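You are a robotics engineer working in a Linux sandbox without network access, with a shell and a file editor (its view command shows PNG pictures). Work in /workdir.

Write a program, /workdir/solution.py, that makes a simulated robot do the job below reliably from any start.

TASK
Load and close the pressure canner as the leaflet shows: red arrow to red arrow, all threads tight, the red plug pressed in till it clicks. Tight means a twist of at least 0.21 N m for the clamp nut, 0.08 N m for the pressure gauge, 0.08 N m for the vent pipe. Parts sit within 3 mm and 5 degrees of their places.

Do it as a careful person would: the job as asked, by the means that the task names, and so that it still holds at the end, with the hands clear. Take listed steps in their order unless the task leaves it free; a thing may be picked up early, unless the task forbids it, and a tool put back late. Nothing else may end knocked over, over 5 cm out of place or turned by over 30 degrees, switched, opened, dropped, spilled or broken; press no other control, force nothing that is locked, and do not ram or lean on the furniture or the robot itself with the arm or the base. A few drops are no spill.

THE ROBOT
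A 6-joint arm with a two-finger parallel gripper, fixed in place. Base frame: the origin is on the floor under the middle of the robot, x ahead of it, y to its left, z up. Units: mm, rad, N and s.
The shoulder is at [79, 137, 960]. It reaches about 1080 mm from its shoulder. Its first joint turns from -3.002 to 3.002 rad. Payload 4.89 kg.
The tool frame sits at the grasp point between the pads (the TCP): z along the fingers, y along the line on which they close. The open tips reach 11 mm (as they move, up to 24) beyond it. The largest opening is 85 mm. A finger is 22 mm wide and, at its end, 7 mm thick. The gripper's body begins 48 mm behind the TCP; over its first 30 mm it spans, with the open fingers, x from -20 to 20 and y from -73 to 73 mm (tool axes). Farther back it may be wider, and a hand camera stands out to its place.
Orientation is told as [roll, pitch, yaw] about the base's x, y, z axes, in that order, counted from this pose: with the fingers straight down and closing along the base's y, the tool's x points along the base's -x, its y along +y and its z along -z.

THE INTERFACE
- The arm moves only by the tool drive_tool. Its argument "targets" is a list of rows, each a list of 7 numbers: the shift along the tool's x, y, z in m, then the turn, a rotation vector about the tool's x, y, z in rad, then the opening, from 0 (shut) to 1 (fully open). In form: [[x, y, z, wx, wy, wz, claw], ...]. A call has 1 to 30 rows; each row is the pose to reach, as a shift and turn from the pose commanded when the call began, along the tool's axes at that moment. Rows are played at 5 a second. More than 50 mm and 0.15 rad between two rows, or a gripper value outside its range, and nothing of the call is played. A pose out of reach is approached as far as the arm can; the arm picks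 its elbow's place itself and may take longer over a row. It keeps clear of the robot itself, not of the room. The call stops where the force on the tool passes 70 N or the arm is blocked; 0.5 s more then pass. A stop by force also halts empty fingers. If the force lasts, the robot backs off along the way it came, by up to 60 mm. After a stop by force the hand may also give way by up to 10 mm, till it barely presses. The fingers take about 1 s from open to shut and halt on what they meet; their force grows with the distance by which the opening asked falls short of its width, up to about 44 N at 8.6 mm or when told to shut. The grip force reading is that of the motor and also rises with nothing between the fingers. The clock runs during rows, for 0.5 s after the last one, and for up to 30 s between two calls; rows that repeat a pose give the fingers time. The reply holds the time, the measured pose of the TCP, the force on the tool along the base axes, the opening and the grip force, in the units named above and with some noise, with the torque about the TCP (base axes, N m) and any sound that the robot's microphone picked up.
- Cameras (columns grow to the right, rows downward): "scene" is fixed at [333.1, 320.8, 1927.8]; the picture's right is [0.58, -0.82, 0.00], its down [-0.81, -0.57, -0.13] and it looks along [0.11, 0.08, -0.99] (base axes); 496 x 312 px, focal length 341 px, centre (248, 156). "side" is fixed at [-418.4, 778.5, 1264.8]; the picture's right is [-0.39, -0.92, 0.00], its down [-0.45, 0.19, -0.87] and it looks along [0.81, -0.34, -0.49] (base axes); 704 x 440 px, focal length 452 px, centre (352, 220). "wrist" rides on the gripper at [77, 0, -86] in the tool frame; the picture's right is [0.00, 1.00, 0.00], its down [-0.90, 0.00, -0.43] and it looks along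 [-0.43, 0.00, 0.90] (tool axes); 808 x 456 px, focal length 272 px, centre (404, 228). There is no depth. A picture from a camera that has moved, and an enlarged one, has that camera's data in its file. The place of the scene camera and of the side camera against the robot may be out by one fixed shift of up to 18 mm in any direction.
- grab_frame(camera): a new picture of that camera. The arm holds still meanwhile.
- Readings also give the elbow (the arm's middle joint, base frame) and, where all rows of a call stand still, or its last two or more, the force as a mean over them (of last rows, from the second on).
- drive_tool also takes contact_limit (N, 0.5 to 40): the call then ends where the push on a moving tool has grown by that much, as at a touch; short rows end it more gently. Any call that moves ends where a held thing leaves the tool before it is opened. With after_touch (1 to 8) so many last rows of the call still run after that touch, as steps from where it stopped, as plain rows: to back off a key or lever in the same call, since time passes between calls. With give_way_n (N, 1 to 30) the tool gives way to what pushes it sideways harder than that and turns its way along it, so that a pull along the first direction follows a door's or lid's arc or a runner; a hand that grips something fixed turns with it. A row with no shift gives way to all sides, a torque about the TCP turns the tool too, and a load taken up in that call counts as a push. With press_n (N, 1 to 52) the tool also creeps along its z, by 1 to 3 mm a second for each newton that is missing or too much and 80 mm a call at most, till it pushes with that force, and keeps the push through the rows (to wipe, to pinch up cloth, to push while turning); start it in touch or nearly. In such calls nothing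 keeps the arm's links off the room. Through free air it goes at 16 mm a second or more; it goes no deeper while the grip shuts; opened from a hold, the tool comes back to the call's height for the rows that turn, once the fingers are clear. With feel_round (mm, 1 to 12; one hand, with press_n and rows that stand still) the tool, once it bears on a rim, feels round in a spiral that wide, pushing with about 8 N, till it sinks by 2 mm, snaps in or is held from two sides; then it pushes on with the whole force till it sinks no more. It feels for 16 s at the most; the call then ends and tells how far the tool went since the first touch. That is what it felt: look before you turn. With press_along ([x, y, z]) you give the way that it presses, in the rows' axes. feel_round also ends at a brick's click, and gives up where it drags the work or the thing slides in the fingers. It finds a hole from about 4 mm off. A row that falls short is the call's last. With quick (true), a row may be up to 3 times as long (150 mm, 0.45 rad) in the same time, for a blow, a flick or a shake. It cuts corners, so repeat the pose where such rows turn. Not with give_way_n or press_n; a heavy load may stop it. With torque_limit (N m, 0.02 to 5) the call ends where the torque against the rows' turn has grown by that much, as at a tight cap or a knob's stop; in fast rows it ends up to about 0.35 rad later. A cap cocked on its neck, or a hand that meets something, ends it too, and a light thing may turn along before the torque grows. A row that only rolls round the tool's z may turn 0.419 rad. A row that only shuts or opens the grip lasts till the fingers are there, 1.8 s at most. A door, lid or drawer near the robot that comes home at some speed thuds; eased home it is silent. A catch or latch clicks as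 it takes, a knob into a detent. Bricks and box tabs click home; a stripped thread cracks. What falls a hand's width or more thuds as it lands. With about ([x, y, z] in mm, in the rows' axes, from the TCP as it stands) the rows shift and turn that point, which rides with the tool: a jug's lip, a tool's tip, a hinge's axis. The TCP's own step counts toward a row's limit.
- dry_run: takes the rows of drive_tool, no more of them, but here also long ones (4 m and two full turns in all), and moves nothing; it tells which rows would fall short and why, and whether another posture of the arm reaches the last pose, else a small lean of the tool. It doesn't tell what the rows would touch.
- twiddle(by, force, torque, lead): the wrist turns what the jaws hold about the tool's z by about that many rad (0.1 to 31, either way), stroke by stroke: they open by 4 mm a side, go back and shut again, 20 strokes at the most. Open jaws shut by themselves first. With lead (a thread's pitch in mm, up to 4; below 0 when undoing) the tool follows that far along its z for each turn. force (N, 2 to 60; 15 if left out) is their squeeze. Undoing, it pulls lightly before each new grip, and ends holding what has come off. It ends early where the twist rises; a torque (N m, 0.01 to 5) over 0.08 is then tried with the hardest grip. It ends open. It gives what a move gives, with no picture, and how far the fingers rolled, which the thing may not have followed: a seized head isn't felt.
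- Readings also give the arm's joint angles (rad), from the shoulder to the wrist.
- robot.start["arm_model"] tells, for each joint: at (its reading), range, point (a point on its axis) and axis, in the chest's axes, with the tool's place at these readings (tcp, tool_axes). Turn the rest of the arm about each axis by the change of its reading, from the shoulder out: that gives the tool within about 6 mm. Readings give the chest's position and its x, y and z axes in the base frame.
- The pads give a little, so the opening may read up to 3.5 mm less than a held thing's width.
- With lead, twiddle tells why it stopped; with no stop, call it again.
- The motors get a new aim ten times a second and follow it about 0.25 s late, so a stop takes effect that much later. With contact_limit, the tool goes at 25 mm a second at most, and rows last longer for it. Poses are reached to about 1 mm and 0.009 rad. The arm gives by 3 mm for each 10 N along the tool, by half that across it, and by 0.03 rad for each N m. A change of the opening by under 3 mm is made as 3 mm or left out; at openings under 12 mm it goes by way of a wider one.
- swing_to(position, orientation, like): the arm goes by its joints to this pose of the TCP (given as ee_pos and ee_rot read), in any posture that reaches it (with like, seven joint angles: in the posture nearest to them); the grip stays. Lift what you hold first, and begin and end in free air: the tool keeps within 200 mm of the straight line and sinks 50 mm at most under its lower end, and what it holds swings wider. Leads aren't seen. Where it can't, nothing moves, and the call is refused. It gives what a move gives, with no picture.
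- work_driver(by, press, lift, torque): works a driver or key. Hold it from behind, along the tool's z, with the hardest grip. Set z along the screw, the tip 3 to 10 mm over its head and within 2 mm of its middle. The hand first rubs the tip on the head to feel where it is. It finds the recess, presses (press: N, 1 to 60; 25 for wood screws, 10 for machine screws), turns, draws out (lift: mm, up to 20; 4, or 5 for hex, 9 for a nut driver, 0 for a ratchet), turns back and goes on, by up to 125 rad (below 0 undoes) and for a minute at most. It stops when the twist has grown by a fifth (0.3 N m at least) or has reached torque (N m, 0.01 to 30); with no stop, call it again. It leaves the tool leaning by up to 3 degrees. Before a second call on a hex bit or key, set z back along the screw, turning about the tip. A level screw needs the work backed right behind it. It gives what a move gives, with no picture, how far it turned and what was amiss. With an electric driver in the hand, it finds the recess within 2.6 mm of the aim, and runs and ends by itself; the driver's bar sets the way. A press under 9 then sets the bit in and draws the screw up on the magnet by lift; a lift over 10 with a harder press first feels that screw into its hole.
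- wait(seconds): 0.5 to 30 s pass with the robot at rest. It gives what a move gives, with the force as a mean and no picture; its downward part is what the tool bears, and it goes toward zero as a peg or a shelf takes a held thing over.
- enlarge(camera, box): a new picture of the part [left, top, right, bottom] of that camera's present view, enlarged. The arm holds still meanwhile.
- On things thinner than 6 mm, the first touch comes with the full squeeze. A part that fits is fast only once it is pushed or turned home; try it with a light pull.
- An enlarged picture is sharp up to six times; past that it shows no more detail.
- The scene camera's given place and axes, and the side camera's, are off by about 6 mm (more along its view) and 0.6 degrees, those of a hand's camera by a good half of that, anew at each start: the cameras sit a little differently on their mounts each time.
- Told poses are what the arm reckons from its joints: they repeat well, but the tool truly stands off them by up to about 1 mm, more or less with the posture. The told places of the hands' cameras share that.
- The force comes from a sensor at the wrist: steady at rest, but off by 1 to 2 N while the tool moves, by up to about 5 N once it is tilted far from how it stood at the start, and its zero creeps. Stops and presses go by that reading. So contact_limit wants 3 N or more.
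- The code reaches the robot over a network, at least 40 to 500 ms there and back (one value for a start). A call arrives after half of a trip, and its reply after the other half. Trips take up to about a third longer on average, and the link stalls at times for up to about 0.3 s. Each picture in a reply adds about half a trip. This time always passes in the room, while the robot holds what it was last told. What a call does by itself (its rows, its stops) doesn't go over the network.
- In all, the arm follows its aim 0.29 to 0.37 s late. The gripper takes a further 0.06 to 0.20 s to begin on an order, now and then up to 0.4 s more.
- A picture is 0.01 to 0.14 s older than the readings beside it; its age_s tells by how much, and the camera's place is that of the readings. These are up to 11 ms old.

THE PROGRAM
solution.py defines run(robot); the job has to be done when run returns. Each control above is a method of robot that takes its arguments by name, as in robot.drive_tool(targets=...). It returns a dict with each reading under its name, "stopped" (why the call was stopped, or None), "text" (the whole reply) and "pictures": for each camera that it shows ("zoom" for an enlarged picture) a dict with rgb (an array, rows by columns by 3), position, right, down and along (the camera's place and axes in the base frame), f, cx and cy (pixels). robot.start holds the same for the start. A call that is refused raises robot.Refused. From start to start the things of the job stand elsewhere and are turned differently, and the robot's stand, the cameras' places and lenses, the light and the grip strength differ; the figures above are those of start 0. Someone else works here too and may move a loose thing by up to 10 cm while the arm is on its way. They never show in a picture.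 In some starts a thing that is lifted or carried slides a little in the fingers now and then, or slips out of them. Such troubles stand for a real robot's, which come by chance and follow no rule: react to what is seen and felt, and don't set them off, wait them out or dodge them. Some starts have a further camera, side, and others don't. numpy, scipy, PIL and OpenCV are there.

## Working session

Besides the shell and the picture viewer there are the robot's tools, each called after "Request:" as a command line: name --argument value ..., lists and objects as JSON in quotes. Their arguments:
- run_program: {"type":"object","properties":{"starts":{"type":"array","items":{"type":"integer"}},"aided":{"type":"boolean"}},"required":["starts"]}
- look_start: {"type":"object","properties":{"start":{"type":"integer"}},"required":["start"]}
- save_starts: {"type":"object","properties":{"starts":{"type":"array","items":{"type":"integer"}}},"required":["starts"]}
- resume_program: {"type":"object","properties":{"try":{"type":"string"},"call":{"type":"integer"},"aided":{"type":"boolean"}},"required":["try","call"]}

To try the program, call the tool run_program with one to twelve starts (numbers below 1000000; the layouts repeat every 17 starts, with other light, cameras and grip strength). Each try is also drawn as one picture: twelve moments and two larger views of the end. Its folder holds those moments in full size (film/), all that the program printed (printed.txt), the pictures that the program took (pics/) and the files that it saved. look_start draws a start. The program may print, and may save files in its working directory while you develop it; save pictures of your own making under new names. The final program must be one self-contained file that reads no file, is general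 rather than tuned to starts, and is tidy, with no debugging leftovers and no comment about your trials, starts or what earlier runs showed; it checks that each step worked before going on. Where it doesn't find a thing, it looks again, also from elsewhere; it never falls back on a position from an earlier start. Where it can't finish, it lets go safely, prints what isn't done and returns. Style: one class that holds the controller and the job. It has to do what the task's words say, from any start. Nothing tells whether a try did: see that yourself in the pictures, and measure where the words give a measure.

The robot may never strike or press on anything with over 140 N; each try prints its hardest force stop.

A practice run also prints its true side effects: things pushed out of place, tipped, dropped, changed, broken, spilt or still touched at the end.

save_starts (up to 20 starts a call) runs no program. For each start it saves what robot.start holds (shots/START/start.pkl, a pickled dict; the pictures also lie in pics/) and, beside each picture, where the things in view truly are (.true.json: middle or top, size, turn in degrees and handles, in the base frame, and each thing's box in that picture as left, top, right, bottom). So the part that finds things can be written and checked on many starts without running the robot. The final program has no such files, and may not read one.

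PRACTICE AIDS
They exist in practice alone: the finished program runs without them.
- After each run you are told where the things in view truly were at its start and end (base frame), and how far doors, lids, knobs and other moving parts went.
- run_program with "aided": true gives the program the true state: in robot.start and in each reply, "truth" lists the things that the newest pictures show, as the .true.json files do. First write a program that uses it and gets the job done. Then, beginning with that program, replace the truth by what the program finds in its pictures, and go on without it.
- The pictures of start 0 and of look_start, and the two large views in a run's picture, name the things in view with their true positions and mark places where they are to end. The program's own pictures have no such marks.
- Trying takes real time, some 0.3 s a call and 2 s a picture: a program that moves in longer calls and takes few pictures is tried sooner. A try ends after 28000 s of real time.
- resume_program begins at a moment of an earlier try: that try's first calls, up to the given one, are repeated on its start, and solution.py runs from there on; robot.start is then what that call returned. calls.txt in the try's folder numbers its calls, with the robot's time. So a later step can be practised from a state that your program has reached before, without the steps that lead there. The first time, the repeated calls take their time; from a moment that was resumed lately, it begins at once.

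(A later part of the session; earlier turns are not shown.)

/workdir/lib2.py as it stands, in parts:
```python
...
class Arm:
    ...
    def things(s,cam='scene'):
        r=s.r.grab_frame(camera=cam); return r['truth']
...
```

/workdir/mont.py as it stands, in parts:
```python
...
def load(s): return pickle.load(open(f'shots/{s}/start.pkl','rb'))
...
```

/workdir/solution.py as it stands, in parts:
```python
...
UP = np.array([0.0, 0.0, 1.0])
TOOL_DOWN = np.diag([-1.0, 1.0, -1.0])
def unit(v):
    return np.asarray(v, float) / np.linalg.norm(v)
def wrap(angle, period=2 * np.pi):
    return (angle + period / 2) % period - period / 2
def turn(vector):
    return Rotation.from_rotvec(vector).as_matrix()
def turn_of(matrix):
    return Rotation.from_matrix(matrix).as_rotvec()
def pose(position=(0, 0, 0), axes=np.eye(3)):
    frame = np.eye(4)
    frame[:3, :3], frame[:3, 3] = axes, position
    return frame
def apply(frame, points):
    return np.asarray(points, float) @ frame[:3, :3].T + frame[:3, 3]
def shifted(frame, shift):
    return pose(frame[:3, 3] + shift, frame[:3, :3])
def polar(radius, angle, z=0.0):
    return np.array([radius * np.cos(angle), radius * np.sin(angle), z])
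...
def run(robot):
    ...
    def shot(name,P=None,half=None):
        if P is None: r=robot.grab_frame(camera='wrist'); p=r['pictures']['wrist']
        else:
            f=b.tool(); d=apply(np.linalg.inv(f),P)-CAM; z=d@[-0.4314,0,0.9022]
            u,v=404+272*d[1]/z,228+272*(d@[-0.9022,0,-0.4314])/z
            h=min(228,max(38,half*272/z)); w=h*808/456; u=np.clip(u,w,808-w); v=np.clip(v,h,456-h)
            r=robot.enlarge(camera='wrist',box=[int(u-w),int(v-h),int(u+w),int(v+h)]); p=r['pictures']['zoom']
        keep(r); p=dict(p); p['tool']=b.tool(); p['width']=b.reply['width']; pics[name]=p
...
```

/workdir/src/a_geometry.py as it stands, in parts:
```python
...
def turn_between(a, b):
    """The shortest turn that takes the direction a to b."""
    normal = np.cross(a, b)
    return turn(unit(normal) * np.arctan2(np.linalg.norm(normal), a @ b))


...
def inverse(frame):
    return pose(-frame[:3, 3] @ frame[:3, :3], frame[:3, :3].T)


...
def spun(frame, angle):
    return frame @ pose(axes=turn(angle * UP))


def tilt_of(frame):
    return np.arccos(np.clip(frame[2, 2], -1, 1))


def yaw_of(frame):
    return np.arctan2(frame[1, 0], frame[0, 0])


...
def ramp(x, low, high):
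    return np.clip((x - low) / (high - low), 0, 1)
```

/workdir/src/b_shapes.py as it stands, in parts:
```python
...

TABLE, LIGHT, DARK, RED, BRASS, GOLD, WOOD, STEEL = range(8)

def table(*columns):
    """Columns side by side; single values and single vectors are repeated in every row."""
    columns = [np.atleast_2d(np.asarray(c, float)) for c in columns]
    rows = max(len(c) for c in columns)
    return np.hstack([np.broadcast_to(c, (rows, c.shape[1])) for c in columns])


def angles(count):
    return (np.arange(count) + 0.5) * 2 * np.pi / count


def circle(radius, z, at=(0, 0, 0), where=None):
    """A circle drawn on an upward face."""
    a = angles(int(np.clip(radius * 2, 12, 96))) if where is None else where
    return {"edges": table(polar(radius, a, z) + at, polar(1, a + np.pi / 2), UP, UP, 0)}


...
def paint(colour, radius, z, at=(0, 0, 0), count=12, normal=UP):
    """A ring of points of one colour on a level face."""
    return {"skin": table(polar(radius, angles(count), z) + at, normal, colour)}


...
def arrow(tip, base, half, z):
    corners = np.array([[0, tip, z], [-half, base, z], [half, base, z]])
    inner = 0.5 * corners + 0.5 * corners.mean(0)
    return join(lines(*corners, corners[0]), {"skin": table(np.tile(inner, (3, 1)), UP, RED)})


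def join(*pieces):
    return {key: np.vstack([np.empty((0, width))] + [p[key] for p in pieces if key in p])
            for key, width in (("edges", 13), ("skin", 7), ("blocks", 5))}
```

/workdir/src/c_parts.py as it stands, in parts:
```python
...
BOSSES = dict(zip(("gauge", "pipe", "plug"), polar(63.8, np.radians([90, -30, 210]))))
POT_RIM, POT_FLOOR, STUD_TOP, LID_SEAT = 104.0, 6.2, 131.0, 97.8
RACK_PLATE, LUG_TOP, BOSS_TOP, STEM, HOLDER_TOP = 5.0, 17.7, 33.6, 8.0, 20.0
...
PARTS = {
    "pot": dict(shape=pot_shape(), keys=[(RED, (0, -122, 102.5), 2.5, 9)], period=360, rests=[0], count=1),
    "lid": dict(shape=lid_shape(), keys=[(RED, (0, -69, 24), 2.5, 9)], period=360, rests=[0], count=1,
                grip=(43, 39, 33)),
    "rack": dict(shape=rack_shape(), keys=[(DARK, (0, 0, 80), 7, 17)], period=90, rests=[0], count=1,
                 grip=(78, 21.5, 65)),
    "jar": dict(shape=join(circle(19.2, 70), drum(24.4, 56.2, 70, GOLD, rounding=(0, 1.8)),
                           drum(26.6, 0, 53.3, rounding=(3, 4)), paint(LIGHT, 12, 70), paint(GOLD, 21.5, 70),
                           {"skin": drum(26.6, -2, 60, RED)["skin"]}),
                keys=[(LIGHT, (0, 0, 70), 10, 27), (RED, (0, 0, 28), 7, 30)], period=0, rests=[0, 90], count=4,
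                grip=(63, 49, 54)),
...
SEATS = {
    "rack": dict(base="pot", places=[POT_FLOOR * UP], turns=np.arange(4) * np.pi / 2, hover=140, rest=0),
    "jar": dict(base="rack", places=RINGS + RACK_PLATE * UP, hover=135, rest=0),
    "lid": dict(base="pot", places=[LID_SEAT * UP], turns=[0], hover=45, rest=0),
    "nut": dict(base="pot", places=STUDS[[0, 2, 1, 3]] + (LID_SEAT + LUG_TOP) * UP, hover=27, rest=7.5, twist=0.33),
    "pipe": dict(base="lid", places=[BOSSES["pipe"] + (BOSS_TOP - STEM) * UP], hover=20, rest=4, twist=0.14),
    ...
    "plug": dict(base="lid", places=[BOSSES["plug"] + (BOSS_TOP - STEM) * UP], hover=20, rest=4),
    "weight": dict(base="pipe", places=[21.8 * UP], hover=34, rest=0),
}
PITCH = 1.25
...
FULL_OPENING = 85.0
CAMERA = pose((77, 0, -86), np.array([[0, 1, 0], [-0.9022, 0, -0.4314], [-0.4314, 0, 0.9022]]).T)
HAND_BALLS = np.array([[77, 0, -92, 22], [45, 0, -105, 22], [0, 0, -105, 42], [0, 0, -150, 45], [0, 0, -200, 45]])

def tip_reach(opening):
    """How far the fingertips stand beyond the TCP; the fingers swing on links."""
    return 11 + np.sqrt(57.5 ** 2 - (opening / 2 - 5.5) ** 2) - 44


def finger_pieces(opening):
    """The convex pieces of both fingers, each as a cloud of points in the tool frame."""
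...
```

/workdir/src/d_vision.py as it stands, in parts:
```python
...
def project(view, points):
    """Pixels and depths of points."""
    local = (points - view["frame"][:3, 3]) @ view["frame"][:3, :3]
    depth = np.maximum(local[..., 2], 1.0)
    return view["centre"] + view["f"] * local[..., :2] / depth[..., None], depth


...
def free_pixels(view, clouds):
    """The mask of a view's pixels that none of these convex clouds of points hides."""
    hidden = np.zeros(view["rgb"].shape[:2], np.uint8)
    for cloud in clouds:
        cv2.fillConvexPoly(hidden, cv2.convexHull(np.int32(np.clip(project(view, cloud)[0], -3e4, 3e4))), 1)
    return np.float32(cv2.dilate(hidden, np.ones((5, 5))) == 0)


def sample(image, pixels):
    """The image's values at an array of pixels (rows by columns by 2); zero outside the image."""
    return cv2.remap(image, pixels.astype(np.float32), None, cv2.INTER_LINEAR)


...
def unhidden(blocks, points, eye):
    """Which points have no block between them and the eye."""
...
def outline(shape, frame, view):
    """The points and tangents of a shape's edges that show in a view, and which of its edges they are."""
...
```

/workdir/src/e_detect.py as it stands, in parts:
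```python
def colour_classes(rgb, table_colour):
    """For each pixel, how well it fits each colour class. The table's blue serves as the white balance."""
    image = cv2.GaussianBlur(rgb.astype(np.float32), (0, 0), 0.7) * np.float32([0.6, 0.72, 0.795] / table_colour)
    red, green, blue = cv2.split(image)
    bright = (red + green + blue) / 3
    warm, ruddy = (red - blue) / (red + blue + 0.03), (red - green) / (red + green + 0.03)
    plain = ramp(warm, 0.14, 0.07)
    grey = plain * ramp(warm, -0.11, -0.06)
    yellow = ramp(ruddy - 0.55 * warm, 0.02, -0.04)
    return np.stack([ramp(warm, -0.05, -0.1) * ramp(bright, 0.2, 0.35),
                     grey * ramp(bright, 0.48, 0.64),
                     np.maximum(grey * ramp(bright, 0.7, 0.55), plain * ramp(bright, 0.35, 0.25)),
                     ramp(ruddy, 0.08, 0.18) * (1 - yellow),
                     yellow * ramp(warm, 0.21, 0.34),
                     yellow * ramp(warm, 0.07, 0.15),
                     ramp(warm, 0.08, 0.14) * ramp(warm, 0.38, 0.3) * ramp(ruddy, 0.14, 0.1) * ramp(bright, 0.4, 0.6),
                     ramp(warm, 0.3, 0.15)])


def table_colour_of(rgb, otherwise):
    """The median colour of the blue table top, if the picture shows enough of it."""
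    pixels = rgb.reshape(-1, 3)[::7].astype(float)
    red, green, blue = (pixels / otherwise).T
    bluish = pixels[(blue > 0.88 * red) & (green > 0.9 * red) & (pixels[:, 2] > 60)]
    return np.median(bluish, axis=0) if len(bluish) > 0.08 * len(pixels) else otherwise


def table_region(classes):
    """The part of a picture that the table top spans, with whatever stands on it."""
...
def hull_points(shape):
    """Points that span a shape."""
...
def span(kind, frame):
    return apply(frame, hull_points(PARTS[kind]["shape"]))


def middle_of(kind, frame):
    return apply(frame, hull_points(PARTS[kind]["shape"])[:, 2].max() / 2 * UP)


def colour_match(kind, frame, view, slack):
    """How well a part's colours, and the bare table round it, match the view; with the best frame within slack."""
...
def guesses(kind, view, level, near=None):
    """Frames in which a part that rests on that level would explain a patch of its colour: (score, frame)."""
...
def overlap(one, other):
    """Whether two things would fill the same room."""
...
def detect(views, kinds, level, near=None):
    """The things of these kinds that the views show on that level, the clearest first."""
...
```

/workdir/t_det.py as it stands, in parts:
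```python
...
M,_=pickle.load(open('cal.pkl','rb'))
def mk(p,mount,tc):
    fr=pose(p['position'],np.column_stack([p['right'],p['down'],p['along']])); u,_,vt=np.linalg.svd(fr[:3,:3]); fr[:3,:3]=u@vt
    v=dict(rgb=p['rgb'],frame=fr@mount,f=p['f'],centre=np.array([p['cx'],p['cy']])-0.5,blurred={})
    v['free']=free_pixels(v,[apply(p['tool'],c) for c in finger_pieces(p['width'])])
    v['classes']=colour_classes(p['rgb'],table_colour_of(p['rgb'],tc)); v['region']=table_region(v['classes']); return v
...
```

View /workdir/v/a.png

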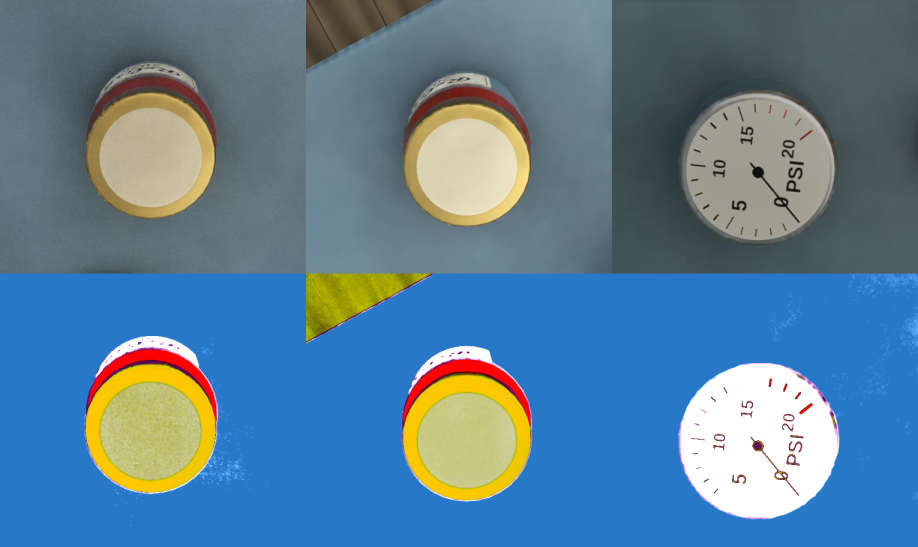

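```bash
cd /workdir && python - <<'EOF'
def sub(f,*pairs):
    s=open(f).read()
    for a,b in pairs:
        assert a in s,(f,a); s=s.replace(a,b)
    open(f,'w').write(s)
sub('src/b_shapes.py',("TABLE, LIGHT, DARK, RED, BRASS, GOLD, WOOD, STEEL = range(8)","TABLE, LIGHT, CREAM, DARK, RED, BRASS, GOLD, WOOD, STEEL = range(9)"))
s=open('src/b_shapes.py').read()
s+='''

def carried(shape, frame):
    """The edges and blocks of an upright shape, as seen from the outside of its frame."""
    edges, blocks = shape["edges"].copy(), shape["blocks"].copy()
    edges[:, :12] = (edges[:, :12].reshape(-1, 3) @ frame[:3, :3].T).reshape(-1, 12)
    edges[:, :3] += frame[:3, 3]
    blocks[:, :3] = apply(frame, blocks[:, :3])
    blocks[:, 3] += blocks[:, 2] - shape["blocks"][:, 2]
    return {"edges": edges, "blocks": blocks}
'''
open('src/b_shapes.py','w').write(s)
sub('src/c_parts.py',("paint(LIGHT, 12, 70)","paint(CREAM, 12, 70)"),("keys=[(LIGHT, (0, 0, 70)","keys=[(CREAM, (0, 0, 70)"),
 ('''"weight": dict(base="pipe", places=[21.8 * UP], hover=34, rest=0)''','''"weight": dict(base="lid", places=[BOSSES["pipe"] + (BOSS_TOP - STEM + 21.8) * UP], hover=34, rest=0)'''),
 ('''CAMERA = pose((77, 0, -86), np.array([[0, 1, 0], [-0.9022, 0, -0.4314], [-0.4314, 0, 0.9022]]).T)\n''',''))
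sub('src/e_detect.py',("""                     np.maximum(grey""","""                     ramp(warm, -0.07, -0.02) * ramp(warm, 0.21, 0.15) * ramp(bright, 0.48, 0.64),
                     np.maximum(grey"""),("(green > 0.9 * red) & (pixels[:, 2] > 60)","(blue > 0.92 * green) & (pixels[:, 2] > 60)"))
EOF
cat > src/f_arm.py <<'EOF'


BENCH_HEIGHT, BENCH_COLOUR = 735.0, np.array([120.0, 144.0, 159.0])   # nominal; both are measured at each start
ROLL_LIMIT = 2.9
STAND_OFF = 40.0


class CannerLoader:
    """The controller and the job.

    A thing is a dict with its kind, its frame and its state: loose, held, seated (put in its place) or fitted."""

    def __init__(self, robot):
        self.robot, self.reply = robot, robot.start
        self.aim, self.opening = self.tool(), FULL_OPENING
        model = robot.start["arm_model"]
        points, axes = np.array(model["point"]), np.array(model["axis"])
        self.hub = points[0] + robot.start["chest position"]
        self.arm_length = sum(np.linalg.norm(np.cross(points[b] - points[a], axes[1])) for a, b in ((1, 3), (3, 4)))
        self.side_offset = (model["tcp"] - points[0]) @ axes[1]
        self.wrist_offset = abs((points[6] - points[5]) @ axes[5])
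        self.hand_length = (model["tcp"] - points[5]) @ axes[6]
        self.table_z, self.table_colour = BENCH_HEIGHT, BENCH_COLOUR
        self.wide_view = self.view_of(robot.start["pictures"]["wrist"])
        self.camera = inverse(self.aim) @ self.wide_view["frame"]
        self.mount = np.eye(4)
        self.things, self.held, self.last_seen = [], None, None
        self.survey_points, self.bare_spots, self.walls = [], np.empty((0, 3)), np.empty((0, 4))

    # ------------------------------------------------------------ the arm

    def tool(self):
        return pose(self.reply["ee_pos"], Rotation.from_euler("xyz", self.reply["ee_rot"]).as_matrix() @ TOOL_DOWN)

    def wrist(self, position, along):
        """For a TCP and a tool axis: the tool's axes with the last joint at zero, the wrist's joints, the reach to spare."""
        centre = position - self.hand_length * along
        offset = centre - self.hub
        heading = np.arctan2(offset[1], offset[0]) - np.arcsin(min(1, self.side_offset / np.hypot(*offset[:2])))
        side = polar(1, heading + np.pi / 2)
        inward = unit(np.cross(side, along))
        joints = centre + np.array([0 * side, self.wrist_offset * inward, self.wrist_offset * inward - self.side_offset * side])
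        stretch = np.linalg.norm(joints[2] - self.hub)
        return np.column_stack([inward, np.cross(along, inward), along]), joints, min(self.arm_length - stretch, stretch - 220)

    def spare_reach(self, frame):
        return self.wrist(frame[:3, 3], frame[:3, 2])[2]

    def roll_of(self, frame):
        """The last joint's angle in that pose."""
        axes = self.wrist(frame[:3, 3], frame[:3, 2])[0]
        return np.arctan2(frame[:3, 0] @ axes[:, 1], frame[:3, 0] @ axes[:, 0])

    def rolled(self, position, along, roll):
        return spun(pose(position, self.wrist(position, along)[0]), roll)

    def between(self, start, end, shares):
        """Poses on the way from start to end. The last joint turns evenly and so never meets its stops."""
        rolls = self.roll_of(start), self.roll_of(end)
        blends = [start + share * (end - start) for share in shares]
        return [self.rolled(blend[:3, 3], unit(blend[:3, 2]), rolls[0] + share * (rolls[1] - rolls[0]))
                for blend, share in zip(blends, shares)]

    def row(self, shift=(0, 0, 0), rotation=(0, 0, 0)):
        return [*np.divide(shift, 1000.0).tolist(), *map(float, rotation), float(self.opening / FULL_OPENING)]

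    def play(self, rows, end, **options):
        """Plays rows that lead to the pose end. Gives the reason if they were cut short."""
        self.reply = self.robot.drive_tool(targets=rows, **options)
        stopped = self.reply["stopped"]
        self.aim = self.tool() if stopped or "press_n" in options else end
        if self.held and self.reply["width"] < self.held["width"] - 6:
            thing, self.held = self.held, None
            self.lose(thing, (self.tool() @ thing["hold"])[:3, 3])
            raise RuntimeError(f"the {thing['kind']} slipped out of the fingers")
        return stopped

    def follow(self, path, **options):
        steps = [inverse(self.aim) @ frame for frame in path]
        return self.play([self.row(step[:3, 3], turn_of(step[:3, :3])) for step in steps], path[-1], **options)

    def move(self, goal):
        """Goes straight to a pose through free air, starting and ending softly."""
        probes = self.between(self.aim, goal, np.linspace(0, 1, 13))
        angle = 12 * max(np.linalg.norm(turn_of(a[:3, :3].T @ b[:3, :3])) for a, b in zip(probes, probes[1:]))
        pace = max(np.linalg.norm((goal - self.aim)[:3, 3]) / 45, angle / 0.135)
        legs = int(max(pace / 24, angle / 2.8)) + 1
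        count = int(pace / legs) + 4
        speeds = np.minimum(np.minimum(np.arange(count), np.arange(count)[::-1]) + 1, 3)
        for end in self.between(self.aim, goal, np.arange(1, legs + 1) / legs):
            stopped = self.follow(self.between(self.aim, end, np.cumsum(speeds) / speeds.sum()))
            if stopped:
                raise RuntimeError(f"a move was stopped: {stopped}")

    def feel_to(self, goal, limit, slow=8.0):
        """Goes straight to a pose, slowly over its last mm, and ends at a touch. Gives whether it touched."""
        length = max(np.linalg.norm((goal - self.aim)[:3, 3]), 0.1)
        slow = min(slow, length)
        marks = np.concatenate([np.linspace(0, length - slow, int((length - slow) / 15) + 2)[1:],
                                np.linspace(length - slow, length, min(int(slow / 1.5), 16) + 2)[1:]])
        return bool(self.follow(self.between(self.aim, goal, marks / length), contact_limit=limit))

    def grip(self, opening):
        """Sets the fingers and gives the width they reach."""
        self.opening = float(np.clip(opening, 0, FULL_OPENING))
        self.play([self.row()] * 2, self.aim)
        return self.reply["width"]

    # ------------------------------------------------------------ keeping clear

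    def obstacles(self, but=None):
        """Upright cylinders (x, y, top, radius) round all that stands in the way."""
        rows = [self.walls]
        for thing in self.things:
            shape, frame = PARTS[thing["kind"]]["shape"], thing["frame"]
            if thing is but or thing is self.held:
                continue
            if frame[2, 2] > 0.99:
                rows.append(carried(shape, frame)["blocks"][:, [0, 1, 3, 4]])
            else:
                radii = np.maximum(shape["edges"][:, 12:], 2)
                rows.append(np.hstack([apply(frame, shape["edges"][:, :3]) + radii * UP, radii]))
        return np.vstack(rows)

    def distances(self, balls, obstacles):
        """How far each ball (x, y, z, radius) is from the nearest obstacle or the table."""
        low, high = balls[:, :2].min(0) - 170, balls[:, :2].max(0) + 170
        near = obstacles[np.all((obstacles[:, :2] > low) & (obstacles[:, :2] < high), axis=1)
                         & (obstacles[:, 2] > np.min(balls[:, 2] - balls[:, 3]) - 40)]
        beside = np.hypot(balls[:, :1] - near[:, 0], balls[:, 1:2] - near[:, 1]) - near[:, 3]
        above = balls[:, 2:3] - near[:, 2]
        apart = np.where((beside > 0) & (above > 0), np.hypot(beside, above), np.maximum(beside, above))
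        return np.minimum(apart.min(axis=1, initial=1e3), balls[:, 2] - self.table_z) - balls[:, 3]

    def clearances(self, frame, opening, obstacles):
        """The room round the fingers' pieces, and round the hand's body, the camera and the wrist, in that pose."""
        pieces = np.array(finger_pieces(opening))
        balls = np.vstack([table(apply(frame, HAND_BALLS[:, :3]), HAND_BALLS[:, 3:]),
                           table(self.wrist(frame[:3, 3], frame[:3, 2])[1], 58)])
        fingers = self.distances(table(apply(frame, pieces.reshape(-1, 3)), 0), obstacles)
        return fingers.reshape(len(pieces), -1).min(1), self.distances(balls, obstacles)

    def room(self, frame, obstacles):
        """The least room round the hand and its load."""
        rooms = list(self.clearances(frame, self.opening, obstacles))
        if self.held:
            rooms.append(self.distances(table(span(self.held["kind"], frame @ self.held["hold"]), 0), obstacles))
        return np.concatenate(rooms).min()

    def strain(self, frame, opening, obstacles):
        """How awkward a working pose is: about 0 for an easy one, infinite for an impossible one."""
        roll = abs(self.roll_of(frame))
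        if roll > ROLL_LIMIT - 0.15 or self.spare_reach(frame) < 12 or frame[2, 2] > -0.55:
            return np.inf
        fingers, body = self.clearances(frame, opening, obstacles)
        if fingers.min() < 0.5 or body.min() < 3:
            return np.inf
        return np.sum(ramp(fingers, 10, 0) ** 2) + 3 * np.sum(ramp(body, 30, 0) ** 2) + 0.03 * roll

    def lifted(self, frame, height):
        """The pose raised to that height, and drawn in as far as the reach asks."""
        frame = shifted(frame, (height - frame[2, 3]) * UP)
        for _ in range(20):
            if self.spare_reach(frame) < 8 and np.linalg.norm(frame[:2, 3] - self.hub[:2]) > 700:
                frame = shifted(frame, 4 * unit((self.hub - frame[:3, 3]) * (1, 1, 0)))
        return frame

    def travel(self, goal):
        """Goes up, across and down to a pose, as low as the things between allow."""
        obstacles = self.obstacles()
        for height in max(self.aim[2, 3], goal[2, 3]) + np.arange(0, 360, 15):
            start, end = self.lifted(self.aim, height), self.lifted(goal, height)
            count = int(max(gap(start, end) / 20, abs(self.roll_of(start) - self.roll_of(end)) / 0.2)) + 4
            if all(self.room(frame, obstacles) > 22 for frame in self.between(start, end, np.linspace(0, 1, count))):
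                break
        for stop in (start, end, goal):
            if np.abs(stop - self.aim).max() > 0.01:
                self.move(stop)
EOF
cat > src/g_eyes.py <<'EOF'

    # ------------------------------------------------------------ looking

    def view_of(self, picture):
        axes = Rotation.from_matrix(np.column_stack([picture[key] for key in ("right", "down", "along")])).as_matrix()
        classes = colour_classes(picture["rgb"], table_colour_of(picture["rgb"], self.table_colour))
        return {"rgb": picture["rgb"], "frame": pose(picture["position"], axes), "f": picture["f"], "blurred": {},
                "centre": np.array([picture["cx"], picture["cy"]]) - 0.5, "classes": classes,
                "region": table_region(classes)}

    def look(self, point=None, half=0.0):
        """A view from the wrist camera: all of it, or enlarged to half mm round a point."""
        if point is None:
            picture = self.robot.grab_frame(camera="wrist")["pictures"]["wrist"]
        else:
            pixel, depth = project(dict(self.wide_view, frame=self.tool() @ self.camera @ self.mount), point)
            whole = np.array(self.wide_view["rgb"].shape[1::-1])
            size = whole * np.clip(half * self.wide_view["f"] / depth / whole[1], 1 / 12, 1 / 2)
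            pixel = np.clip(pixel, size, whole - size)
            box = np.rint([*(pixel - size), *(pixel + size)]).astype(int).tolist()
            picture = self.robot.enlarge(camera="wrist", box=box)["pictures"]["zoom"]
        view = self.view_of(picture)
        view["frame"] = view["frame"] @ self.mount
        view["free"] = free_pixels(view, [apply(self.tool(), piece) for piece in finger_pieces(self.reply["width"])])
        return view

    def past_load(self, view):
        """The view without what the held thing hides."""
        if not self.held:
            return view
        return dict(view, free=view["free"] * free_pixels(view, [span(self.held["kind"], self.tool() @ self.held["hold"])]))

    def viewpoint(self, point, distance, roll=0.0, lean=0.0, slant=0.25):
        """A free pose from which the camera sees the point, its line of sight that far off the tool's axis."""
        outward, obstacles = unit((point - self.hub) * (1, 1, 0)), self.obstacles()
        for _ in range(60):
            along = outward * np.sin(lean) - UP * np.cos(lean)
            frame = pose(point)
            for _ in range(4):
                axes = self.rolled(frame[:3, 3], along, roll)[:3, :3]
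                frame = pose(point - axes @ (self.camera[:3, 3] + distance * polar(-np.sin(slant), 0, np.cos(slant))), axes)
            if self.spare_reach(frame) < 25:
                lean += 0.05
            elif self.room(frame, obstacles) < 25:
                distance += 20
            else:
                return frame
        raise RuntimeError("no viewpoint is in reach")

    def look_round(self, point, distance, half=None, but=None):
        """Two views of a place, from different sides from which the least is in the way."""
        x, y, top, radius = self.obstacles(but).T
        blocks = np.column_stack([x, y, 0 * top, top, radius])
        probes = point + polar(15, angles(8))
        options = []
        for roll in (-0.7, 0.7, -1.5, 1.5, -2.4, 2.4):
            frame = self.viewpoint(point, distance, roll, slant=0.3)
            seen = unhidden(blocks, probes, (frame @ self.camera)[:3, 3]).mean()
            options.append((0.1 * abs(roll) + 0.05 * abs(roll - self.roll_of(self.aim)) - seen, roll, frame))
        options.sort(key=lambda option: option[0])
        second = next(option for option in options if abs(wrap(option[1] - options[0][1])) > 1.3)
        views = []
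        for _, _, frame in (options[0], second):
            self.travel(frame)
            views.append(self.past_load(self.look(point, half) if half else self.look()))
        return views

    def plan_survey(self):
        """Chooses points to look at, on two arcs across the table as the scene camera shows it."""
        scene = self.view_of(self.robot.start["pictures"]["scene"])
        headings = np.linspace(-2.6, 2.6, 105)
        for radius, order in ((560, 1), (850, -1)):
            arc = polar(radius, headings, self.table_z) + self.hub * (1, 1, 0)
            arc = arc[sample(np.float32(scene["region"]), project(scene, arc)[0][None])[0] > 0.5]
            margin = int(2000 / radius)
            if len(arc) > 2 * margin:
                stops = np.linspace(margin, len(arc) - 1 - margin, int(len(arc) * 0.05 * radius / 450) + 2)
                self.survey_points += list(arc[stops.astype(int)][::order])
        if not self.survey_points:
            raise RuntimeError("the table is not to be seen")

    def survey(self, roll=0.0):
        views = []
        for point in self.survey_points:
            self.travel(self.viewpoint(point, 450, roll, slant=0.2))
            views.append(self.past_load(self.look()))
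        return views

    def calibrate(self, pot, views):
        """Looks at the pot from all round, and so measures its place, the table's height and how the camera sits."""
        rim = apply(pot["frame"], POT_RIM * UP)
        for distance, roll, lean in ((330, -2.6, 0), (230, -1.1, -0.1), (300, 0, 0.45), (230, 1.1, -0.1), (330, 2.6, 0.3)):
            self.travel(self.viewpoint(rim, distance, roll, lean))
            views.append(self.look(rim, 145))
        pot["frame"], support, self.mount = fit(PARTS["pot"]["shape"], pot["frame"], views, [6, 6, 4, 1e-4, 1e-4, 0.1],
                                                (10, 8, 6, 4, 3, 2, 1.2, 0.8, 0.8), mount_doubt=[4] * 3 + [0.01] * 3)
        for view in views:
            view["frame"] = view["frame"] @ self.mount
        if support < 0.6:
            for view in views:
                view["frame"] = view["frame"] @ inverse(self.mount)
            self.mount = np.eye(4)
            raise RuntimeError("the views of the pot do not agree")
        self.table_z = pot["frame"][2, 3]

    def map_surroundings(self, views):
        """Finds the bare table, and the height of whatever else stands there, such as the leaflet or a wall.

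        A point is free air if some view shows the table behind it."""
        steps = np.arange(-1300, 1300, 15.0)
        cells = np.stack([*np.meshgrid(steps, steps), np.full((len(steps),) * 2, self.table_z)], -1)
        levels = np.arange(0, 300, 20.0)
        backdrops = [cv2.erode(np.float32(view["classes"][TABLE] > 0.6) * view["free"] * view["region"], np.ones((3, 3)))
                     for view in views]
        free = np.array([np.any([sample(backdrop, project(view, cells + level * UP)[0]) > 0.9
                                 for view, backdrop in zip(views, backdrops)], axis=0) for level in levels])
        bare = free[0]
        self.bare_spots = cells[cv2.distanceTransform(np.uint8(bare), cv2.DIST_L2, 5) * 15 > 60]
        taken = np.zeros(bare.shape, np.uint8)
        for thing in self.things:
            corners = np.int32(np.rint((span(thing["kind"], thing["frame"])[:, :2] - steps[0]) / 15))
            cv2.fillConvexPoly(taken, cv2.convexHull(corners), 1)
        other = np.uint8(~bare & (cv2.dilate(taken, np.ones((3, 3))) == 0))
        behind = np.any([sample(np.float32(bare), (self.hub[:2] + share * (cells[..., :2] - self.hub[:2]) - steps[0]) / 15) > 0.5
                         for share in np.linspace(0.3, 1, 30)], axis=0)
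        solid = (cv2.morphologyEx(other, cv2.MORPH_OPEN, np.ones((5, 5))) > 0) & behind
        solid &= cv2.dilate(np.uint8(bare), np.ones((17, 17))) > 0
        heights = np.where(free.any(0), levels[free.argmax(0)], levels[-1])
        self.walls = table((cells + heights[..., None] * UP)[solid], 8)

    def take_stock(self):
        """Finds the pot, calibrates the camera on it, and then finds everything else."""
        self.plan_survey()
        for roll in (0.0, 1.0, -1.0):
            views = self.survey(roll)
            self.table_colour = np.median([table_colour_of(view["rgb"], self.table_colour) for view in views], axis=0)
            self.things = detect(views, ["pot"], self.table_z)[:1]
            self.map_surroundings(views)
            try:
                if self.things:
                    self.calibrate(self.things[0], views)
                    self.things[0]["state"] = "fitted"
                    self.register(views[:len(self.survey_points)], [kind for kind in PARTS if kind != "pot"])
                    return self.map_surroundings(views)
            except RuntimeError as trouble:
                print(f"Looking again: {trouble}.")
        raise RuntimeError("the pot is not to be found")

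    def register(self, views, kinds, near=None):
        """Adds the things that the views show and that were not known. Gives them."""
        new = [dict(thing, state="loose") for thing in detect(views, kinds, self.table_z, near)
               if not any(overlap(thing, other) for other in self.things if other is not self.held)]
        self.things += new
        return new

    def lose(self, thing, where):
        self.things = [other for other in self.things if other is not thing]
        self.last_seen = np.array([*where[:2], self.table_z])

    def loose(self, kind):
        return [thing for thing in self.things if thing["kind"] == kind and thing["state"] == "loose"]

    def search(self, kind):
        """Looks for one more loose part of that kind: first where one was lost, then all over the table."""
        if self.last_seen is not None:
            for thing in self.register(self.look_round(self.last_seen, 340), self.look_alikes(kind)):
                if thing["kind"] == kind:
                    self.last_seen = None
                    return thing
        for roll in (0.0, 1.2, -1.2):
            for thing in self.register(self.survey(roll), self.look_alikes(kind)):
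                if thing["kind"] == kind:
                    self.last_seen = None
                    return thing
        self.last_seen = None
        raise RuntimeError(f"the {kind} is not to be found")

    @staticmethod
    def look_alikes(kind):
        return next((group for group in (["nut", "weight"], ["jar", "gauge"]) if kind in group), [kind])

    def examine(self, kind):
        """Gives a loose part of that kind, freshly measured from close by."""
        self.opening = FULL_OPENING
        known = self.loose(kind)
        thing = self.search(kind) if self.last_seen is not None or not known else known[0]
        middle = middle_of(kind, thing["frame"])
        size = np.linalg.norm(span(kind, thing["frame"]) - middle, axis=1).max()
        views = self.look_round(middle, 230 + size / 2, size + 30, but=thing)
        self.lose(thing, middle)
        for thing in self.register(views, self.look_alikes(kind), middle):
            if thing["kind"] == kind and np.linalg.norm(middle_of(kind, thing["frame"]) - middle) < 30:
                self.last_seen = None
                return thing
        raise RuntimeError(f"the {kind} is no longer where it was seen")

    def canner(self, frame, but=None):
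        """The shape of the pot with all that is fitted to it, in the given frame."""
        return join(*[carried(PARTS[thing["kind"]]["shape"], inverse(frame) @ thing["frame"])
                      for thing in self.things if thing["state"] == "fitted" and thing is not but])

    def fitted(self, kind):
        return next(thing for thing in self.things if thing["kind"] == kind and thing["state"] == "fitted")

    def shift_canner(self, frame):
        """Takes note that the pot, with all that it bears, stands at this frame."""
        change = frame @ inverse(self.fitted("pot")["frame"])
        for thing in self.things:
            if thing["state"] in ("seated", "fitted"):
                thing["frame"] = change @ thing["frame"]

    def track_canner(self, views, doubt=1.5):
        """Checks in the views that the canner stands where it stood, and refines its place."""
        before = self.fitted("pot")["frame"]
        frame, support, _ = fit(self.canner(before), before, [self.past_load(view) for view in views],
                                [doubt, doubt, 0.1, 1e-4, 1e-4, doubt / 150], (3, 2, 1.2, 0.8))
        if support < 0.33:
            self.find_canner()
            raise RuntimeError("the canner was not where it had been")
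        self.shift_canner(frame)

    def find_canner(self):
        """Finds the pot anew by its red arrow."""
        before = self.fitted("pot")["frame"]
        shape = self.canner(before)
        views = self.look_round(apply(before, POT_RIM * UP), 400)
        starts = [before] + [frame for view in views for _, frame in guesses("pot", view, self.table_z)]
        frame, support, _ = max((fit(shape, start, views, [8, 8, 0.1, 1e-4, 1e-4, 0.1], (10, 6, 4, 2.5, 1.5, 1))
                                 for start in starts), key=lambda result: result[1])
        if support > 0.4:
            self.shift_canner(frame)

    def measure_hold(self, view):
        """Sees how the held part sits in the fingers; it may have slid or swung between the pads."""
        thing, tool = self.held, self.tool()
        shape, period = PARTS[thing["kind"]]["shape"], np.radians(PARTS[thing["kind"]]["period"])
        spins = np.arange(3) * period / 3 if 0 < period < 1.1 else [0]
        results = []
        for slide in (0, 6):
            start = shifted(tool @ thing["hold"], -slide * UP)
            for spin in spins:
                frame, support, _ = fit(shape, spun(start, spin), [view], [2, 0.3, 2, 0.015, 0.08, 0.06],
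                                        (5, 3.5, 2.5, 1.5, 1, 0.7), axes=tool[:3, :3])
                results.append((support - 0.005 * slide, frame))
        support, frame = max(results, key=lambda result: result[0])
        if support > 0.3:
            thing["hold"] = inverse(tool) @ frame
        return support
EOF
cat > src/h_job.py <<'EOF'

    # ------------------------------------------------------------ planning a grasp

    def seat(self, kind, number):
        spec = SEATS[kind]
        return self.fitted(spec["base"])["frame"] @ pose(spec["places"][number])

    def seats(self, kind, number):
        """All the frames in which a part is in its place."""
        return [spun(self.seat(kind, number), spin) for spin in SEATS[kind].get("turns", angles(24))]

    def grasps(self, thing):
        """Ways to take a part, the plainest first: (cost, the tool's frame in the part's, width, opening)."""
        kind, frame = thing["kind"], thing["frame"]
        height, width, lowest = PARTS[kind]["grip"]
        length = hull_points(PARTS[kind]["shape"])[:, 2].max()
        level = np.arctan2(frame[2, 1], frame[2, 0])
        grips = [(height, width, turn(spin * UP) @ turn([0, lean, 0]) @ TOOL_DOWN, lean)
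                 for spin in (angles(24) if abs(frame[2, 2]) > 0.99 else (level, level + np.pi))
                 for lean in np.radians(np.arange(-180, 180, 5))]
        if abs(frame[2, 2]) < 0.15 and length < 65:
            grips += [(length / 2, length, turn((level + lean) * UP) @ turn([0, np.pi / 2, 0]) @ TOOL_DOWN
                       @ turn(side * UP), np.pi / 2) for side in (-np.pi / 2, np.pi / 2) for lean in np.radians(np.arange(-50, 51, 5))]
        options = []
        for height, width, axes, lean in grips:
            sideways, _, down = frame[2, :3] @ axes
            if down > -0.6:
                continue
            above_table = apply(frame, height * UP)[2] - self.table_z
            for aside in (0, -4, 4):
                depth = min(10, (above_table - 2 + aside * sideways - 11 * abs(sideways)) / -down)
                if np.cos(lean) > 0.5:
                    depth = min(depth, (height - lowest + aside * axes[2, 0] - 11 * abs(axes[2, 0])) / np.cos(lean))
                grasp = pose(height * UP + axes @ (aside, 0, depth - tip_reach(width)), axes)
                cost = 2 * np.arccos(min(-down, 1)) ** 2 + 2 * lean ** 2 + 0.1 * abs(aside) + 0.1 * max(0, 5 - depth)
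                if depth > 0.5:
                    options += [(cost + extra, grasp, width, width + margin) for margin, extra in ((22, 0), (10, 0.4))]
        return sorted(options, key=lambda option: option[0])

    def best_seat(self, seats, grasp, width, obstacles):
        """Of these frames for the part, the one that is easiest for the hand: (strain, frame)."""
        return min(((self.strain(seat @ grasp, width + 9, obstacles), seat) for seat in seats), key=lambda s: s[0])

    def plan(self, thing, seats):
        """The best way to take a thing so that it can be put in one of these frames: (grasp, width, opening), or None."""
        obstacles, best, least = self.obstacles(but=thing), None, np.inf
        placing = {}
        for cost, grasp, width, opening in self.grasps(thing):
            if cost >= least:
                break
            tool = thing["frame"] @ grasp
            before = tool @ pose(-STAND_OFF * UP)
            if min(self.spare_reach(before), self.spare_reach(shifted(tool, 30 * UP))) < 8:
                continue
            cost += self.strain(tool, opening, obstacles)
            if cost < least and self.strain(before, opening, obstacles) < np.inf:
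                key = tuple(np.round([grasp[2, 0], grasp[2, 2], grasp[2, 3], width], 2)) if len(seats) > 4 else id(grasp)
                if key not in placing:
                    placing[key] = self.best_seat(seats, grasp, width, obstacles)[0]
                if cost + placing[key] < least:
                    best, least = (grasp, width, opening), cost + placing[key]
        return best

    # ------------------------------------------------------------ taking and putting

    def pick(self, thing, grasp, width, opening):
        """Takes a thing, after a last look from just before it."""
        kind, before = thing["kind"], thing["frame"]
        self.opening = opening
        self.travel(before @ grasp @ pose(-STAND_OFF * UP))
        view = self.look()
        frame, support = fit_part(kind, before, [view], level=2, height=0.5, reaches=(4, 2.5, 1.5, 1))
        if support < 0.35 or gap(frame, before) > 5 or colour_match(kind, frame, view, 0)[0] < 0.15:
            self.lose(thing, before[:3, 3])
            raise RuntimeError(f"the {kind} has been moved")
        thing["frame"] = frame
        goal = pose(frame[:3, 3], turn_between(before[:3, 2], frame[:3, 2]) @ before[:3, :3]) @ grasp
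        self.aim = self.tool()
        self.move(goal @ pose(-(STAND_OFF - 8) * UP))
        self.feel_to(goal, 6)
        if np.linalg.norm((self.tool() - goal)[:3, 3]) > 3:
            raise RuntimeError(f"the fingers met something on the way to the {kind}")
        reached = self.grip(0)
        if not width - 5 < reached < width + 4:
            self.grip(opening)
            raise RuntimeError(f"the fingers missed the {kind}")
        hold = inverse(self.tool()) @ frame
        hold[1, 3] -= apply(hold, grasp[2, 3] * UP)[1] if abs(hold[1, 2]) < 0.5 else 0
        thing.update(state="held", hold=hold, width=reached)
        self.held = thing

    def release(self, state):
        """Lets go of the held thing where it is."""
        thing, self.held = self.held, None
        thing.update(state=state, frame=self.tool() @ thing["hold"])
        self.grip(thing["width"] + 10)

    def withdraw(self):
        self.move(self.aim @ pose(-STAND_OFF * UP))

    def table_seats(self, thing):
        """Lists of frames on free, handy spots of the table: for the thing stood up, then for it as it lies."""
        kind, frame = thing["kind"], thing["frame"]
        size = np.linalg.norm(span(kind, frame) - middle_of(kind, frame), axis=1).max()
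        tall = self.obstacles(but=thing) + (0, 0, 1e3, 0)
        rooms = self.distances(table(self.bare_spots + 500 * UP, size), tall)
        reaches = np.linalg.norm((self.bare_spots - self.hub)[:, :2], axis=1)
        costs = (np.linalg.norm(self.bare_spots - frame[:3, 3], axis=1) + 12 * np.maximum(0, 70 - rooms)
                 + 10 * np.maximum(0, abs(reaches - 640) - 150))
        spot = self.bare_spots[np.argmin(costs)]
        stances = [np.eye(3)] * (kind != "pipe") + [frame[:3, :3]]
        for axes in stances:
            lift = -span(kind, pose(axes=axes))[:, 2].min()
            yield [pose(spot + lift * UP, turn(spin * UP) @ axes) for spin in angles(24)]

    def set_down(self, seats):
        """Puts the held thing on the table in one of these frames."""
        thing = self.held
        _, seat = self.best_seat(seats, inverse(thing["hold"]), thing["width"], self.obstacles())
        self.travel(shifted(seat @ inverse(thing["hold"]), 25 * UP))
        self.measure_hold(self.look())
        self.aim = self.tool()
        goal = self.tool_for(seat)
        self.move(shifted(goal, 15 * UP))
        self.feel_to(shifted(goal, -4 * UP), 4, slow=12)
        self.release("loose")
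        self.withdraw()

    def fetch(self, kind, number):
        """Takes a part so that it can go to its place. One that lies too awkwardly is first moved to a better spot."""
        for _ in range(3):
            thing = self.examine(kind)
            plan = self.plan(thing, self.seats(kind, number))
            if plan:
                self.pick(thing, *plan)
                return thing
            for seats in self.table_seats(thing):
                plan = self.plan(thing, seats)
                if plan:
                    self.pick(thing, *plan)
                    self.set_down(seats)
                    self.things = [thing] + [other for other in self.things if other is not thing]
                    break
            else:
                break
        raise RuntimeError(f"the {kind} cannot be taken as it lies")

    def tool_for(self, seat):
        """The tool's pose that puts the held part in this frame. A part whose turn is free is only set straight."""
        hold = self.held["hold"]
        if "turns" not in SEATS[self.held["kind"]]:
            now = self.aim @ hold
            seat = pose(seat[:3, 3], turn_between(now[:3, 2], seat[:3, 2]) @ now[:3, :3])
        return seat @ inverse(hold)

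    def height_over(self, seat):
        return (self.tool() @ self.held["hold"])[2, 3] - seat[2, 3]

    def insert(self, thing, number):
        """Brings the held part over its place, lines it up by sight and lowers it by feel."""
        kind, spec = thing["kind"], SEATS[thing["kind"]]

        def chosen_seat():
            strain, seat = self.best_seat(self.seats(kind, number), inverse(thing["hold"]), thing["width"], self.obstacles())
            if strain == np.inf:
                self.set_down(next(self.table_seats(thing)))
                raise RuntimeError(f"the {kind} sits badly in the fingers")
            return seat

        seat = chosen_seat()
        over = shifted(seat @ inverse(thing["hold"]), spec["hover"] * UP)
        if "turns" in spec:
            beside = min((over @ pose((0, side, -20)) for side in (-190, 190)),
                         key=lambda frame: gap(frame, self.aim) + 1e3 * (self.spare_reach(frame) < 20)
                         + 1e3 * (self.room(frame, self.obstacles()) < 22))
            self.travel(beside)
            view = self.look()
            self.measure_hold(view)
            self.track_canner([view], doubt=0.3)
        self.travel(over)
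        view = self.look()
        self.measure_hold(view)
        if "turns" not in spec:
            self.track_canner([view])
        base = self.seat(kind, number)
        seat = spun(base, min(spec.get("turns", [0]), key=lambda spin: abs(wrap(yaw_of(base) + spin - yaw_of(seat)))))
        self.aim = self.tool()
        goal = self.tool_for(seat)
        self.move(shifted(goal, (spec["hover"] - 4) * UP))
        error = (goal - self.tool())[:3, 3] * (1, 1, 0)
        self.feel_to(shifted(goal, 0.7 * error + (spec["rest"] - 4) * UP), 6, slow=22)
        if self.height_over(seat) > spec["rest"] + 2.5:
            self.play([self.row()] * 3, None, press_n=9, feel_round=3, press_along=(-UP @ self.aim[:3, :3]).tolist())
        if self.height_over(seat) > spec["rest"] + 2.5:
            self.move(shifted(self.aim, (spec["hover"] - self.height_over(seat)) * UP))
            raise RuntimeError(f"the {kind} does not go into its place")
        self.release("seated")

    # ------------------------------------------------------------ fastening

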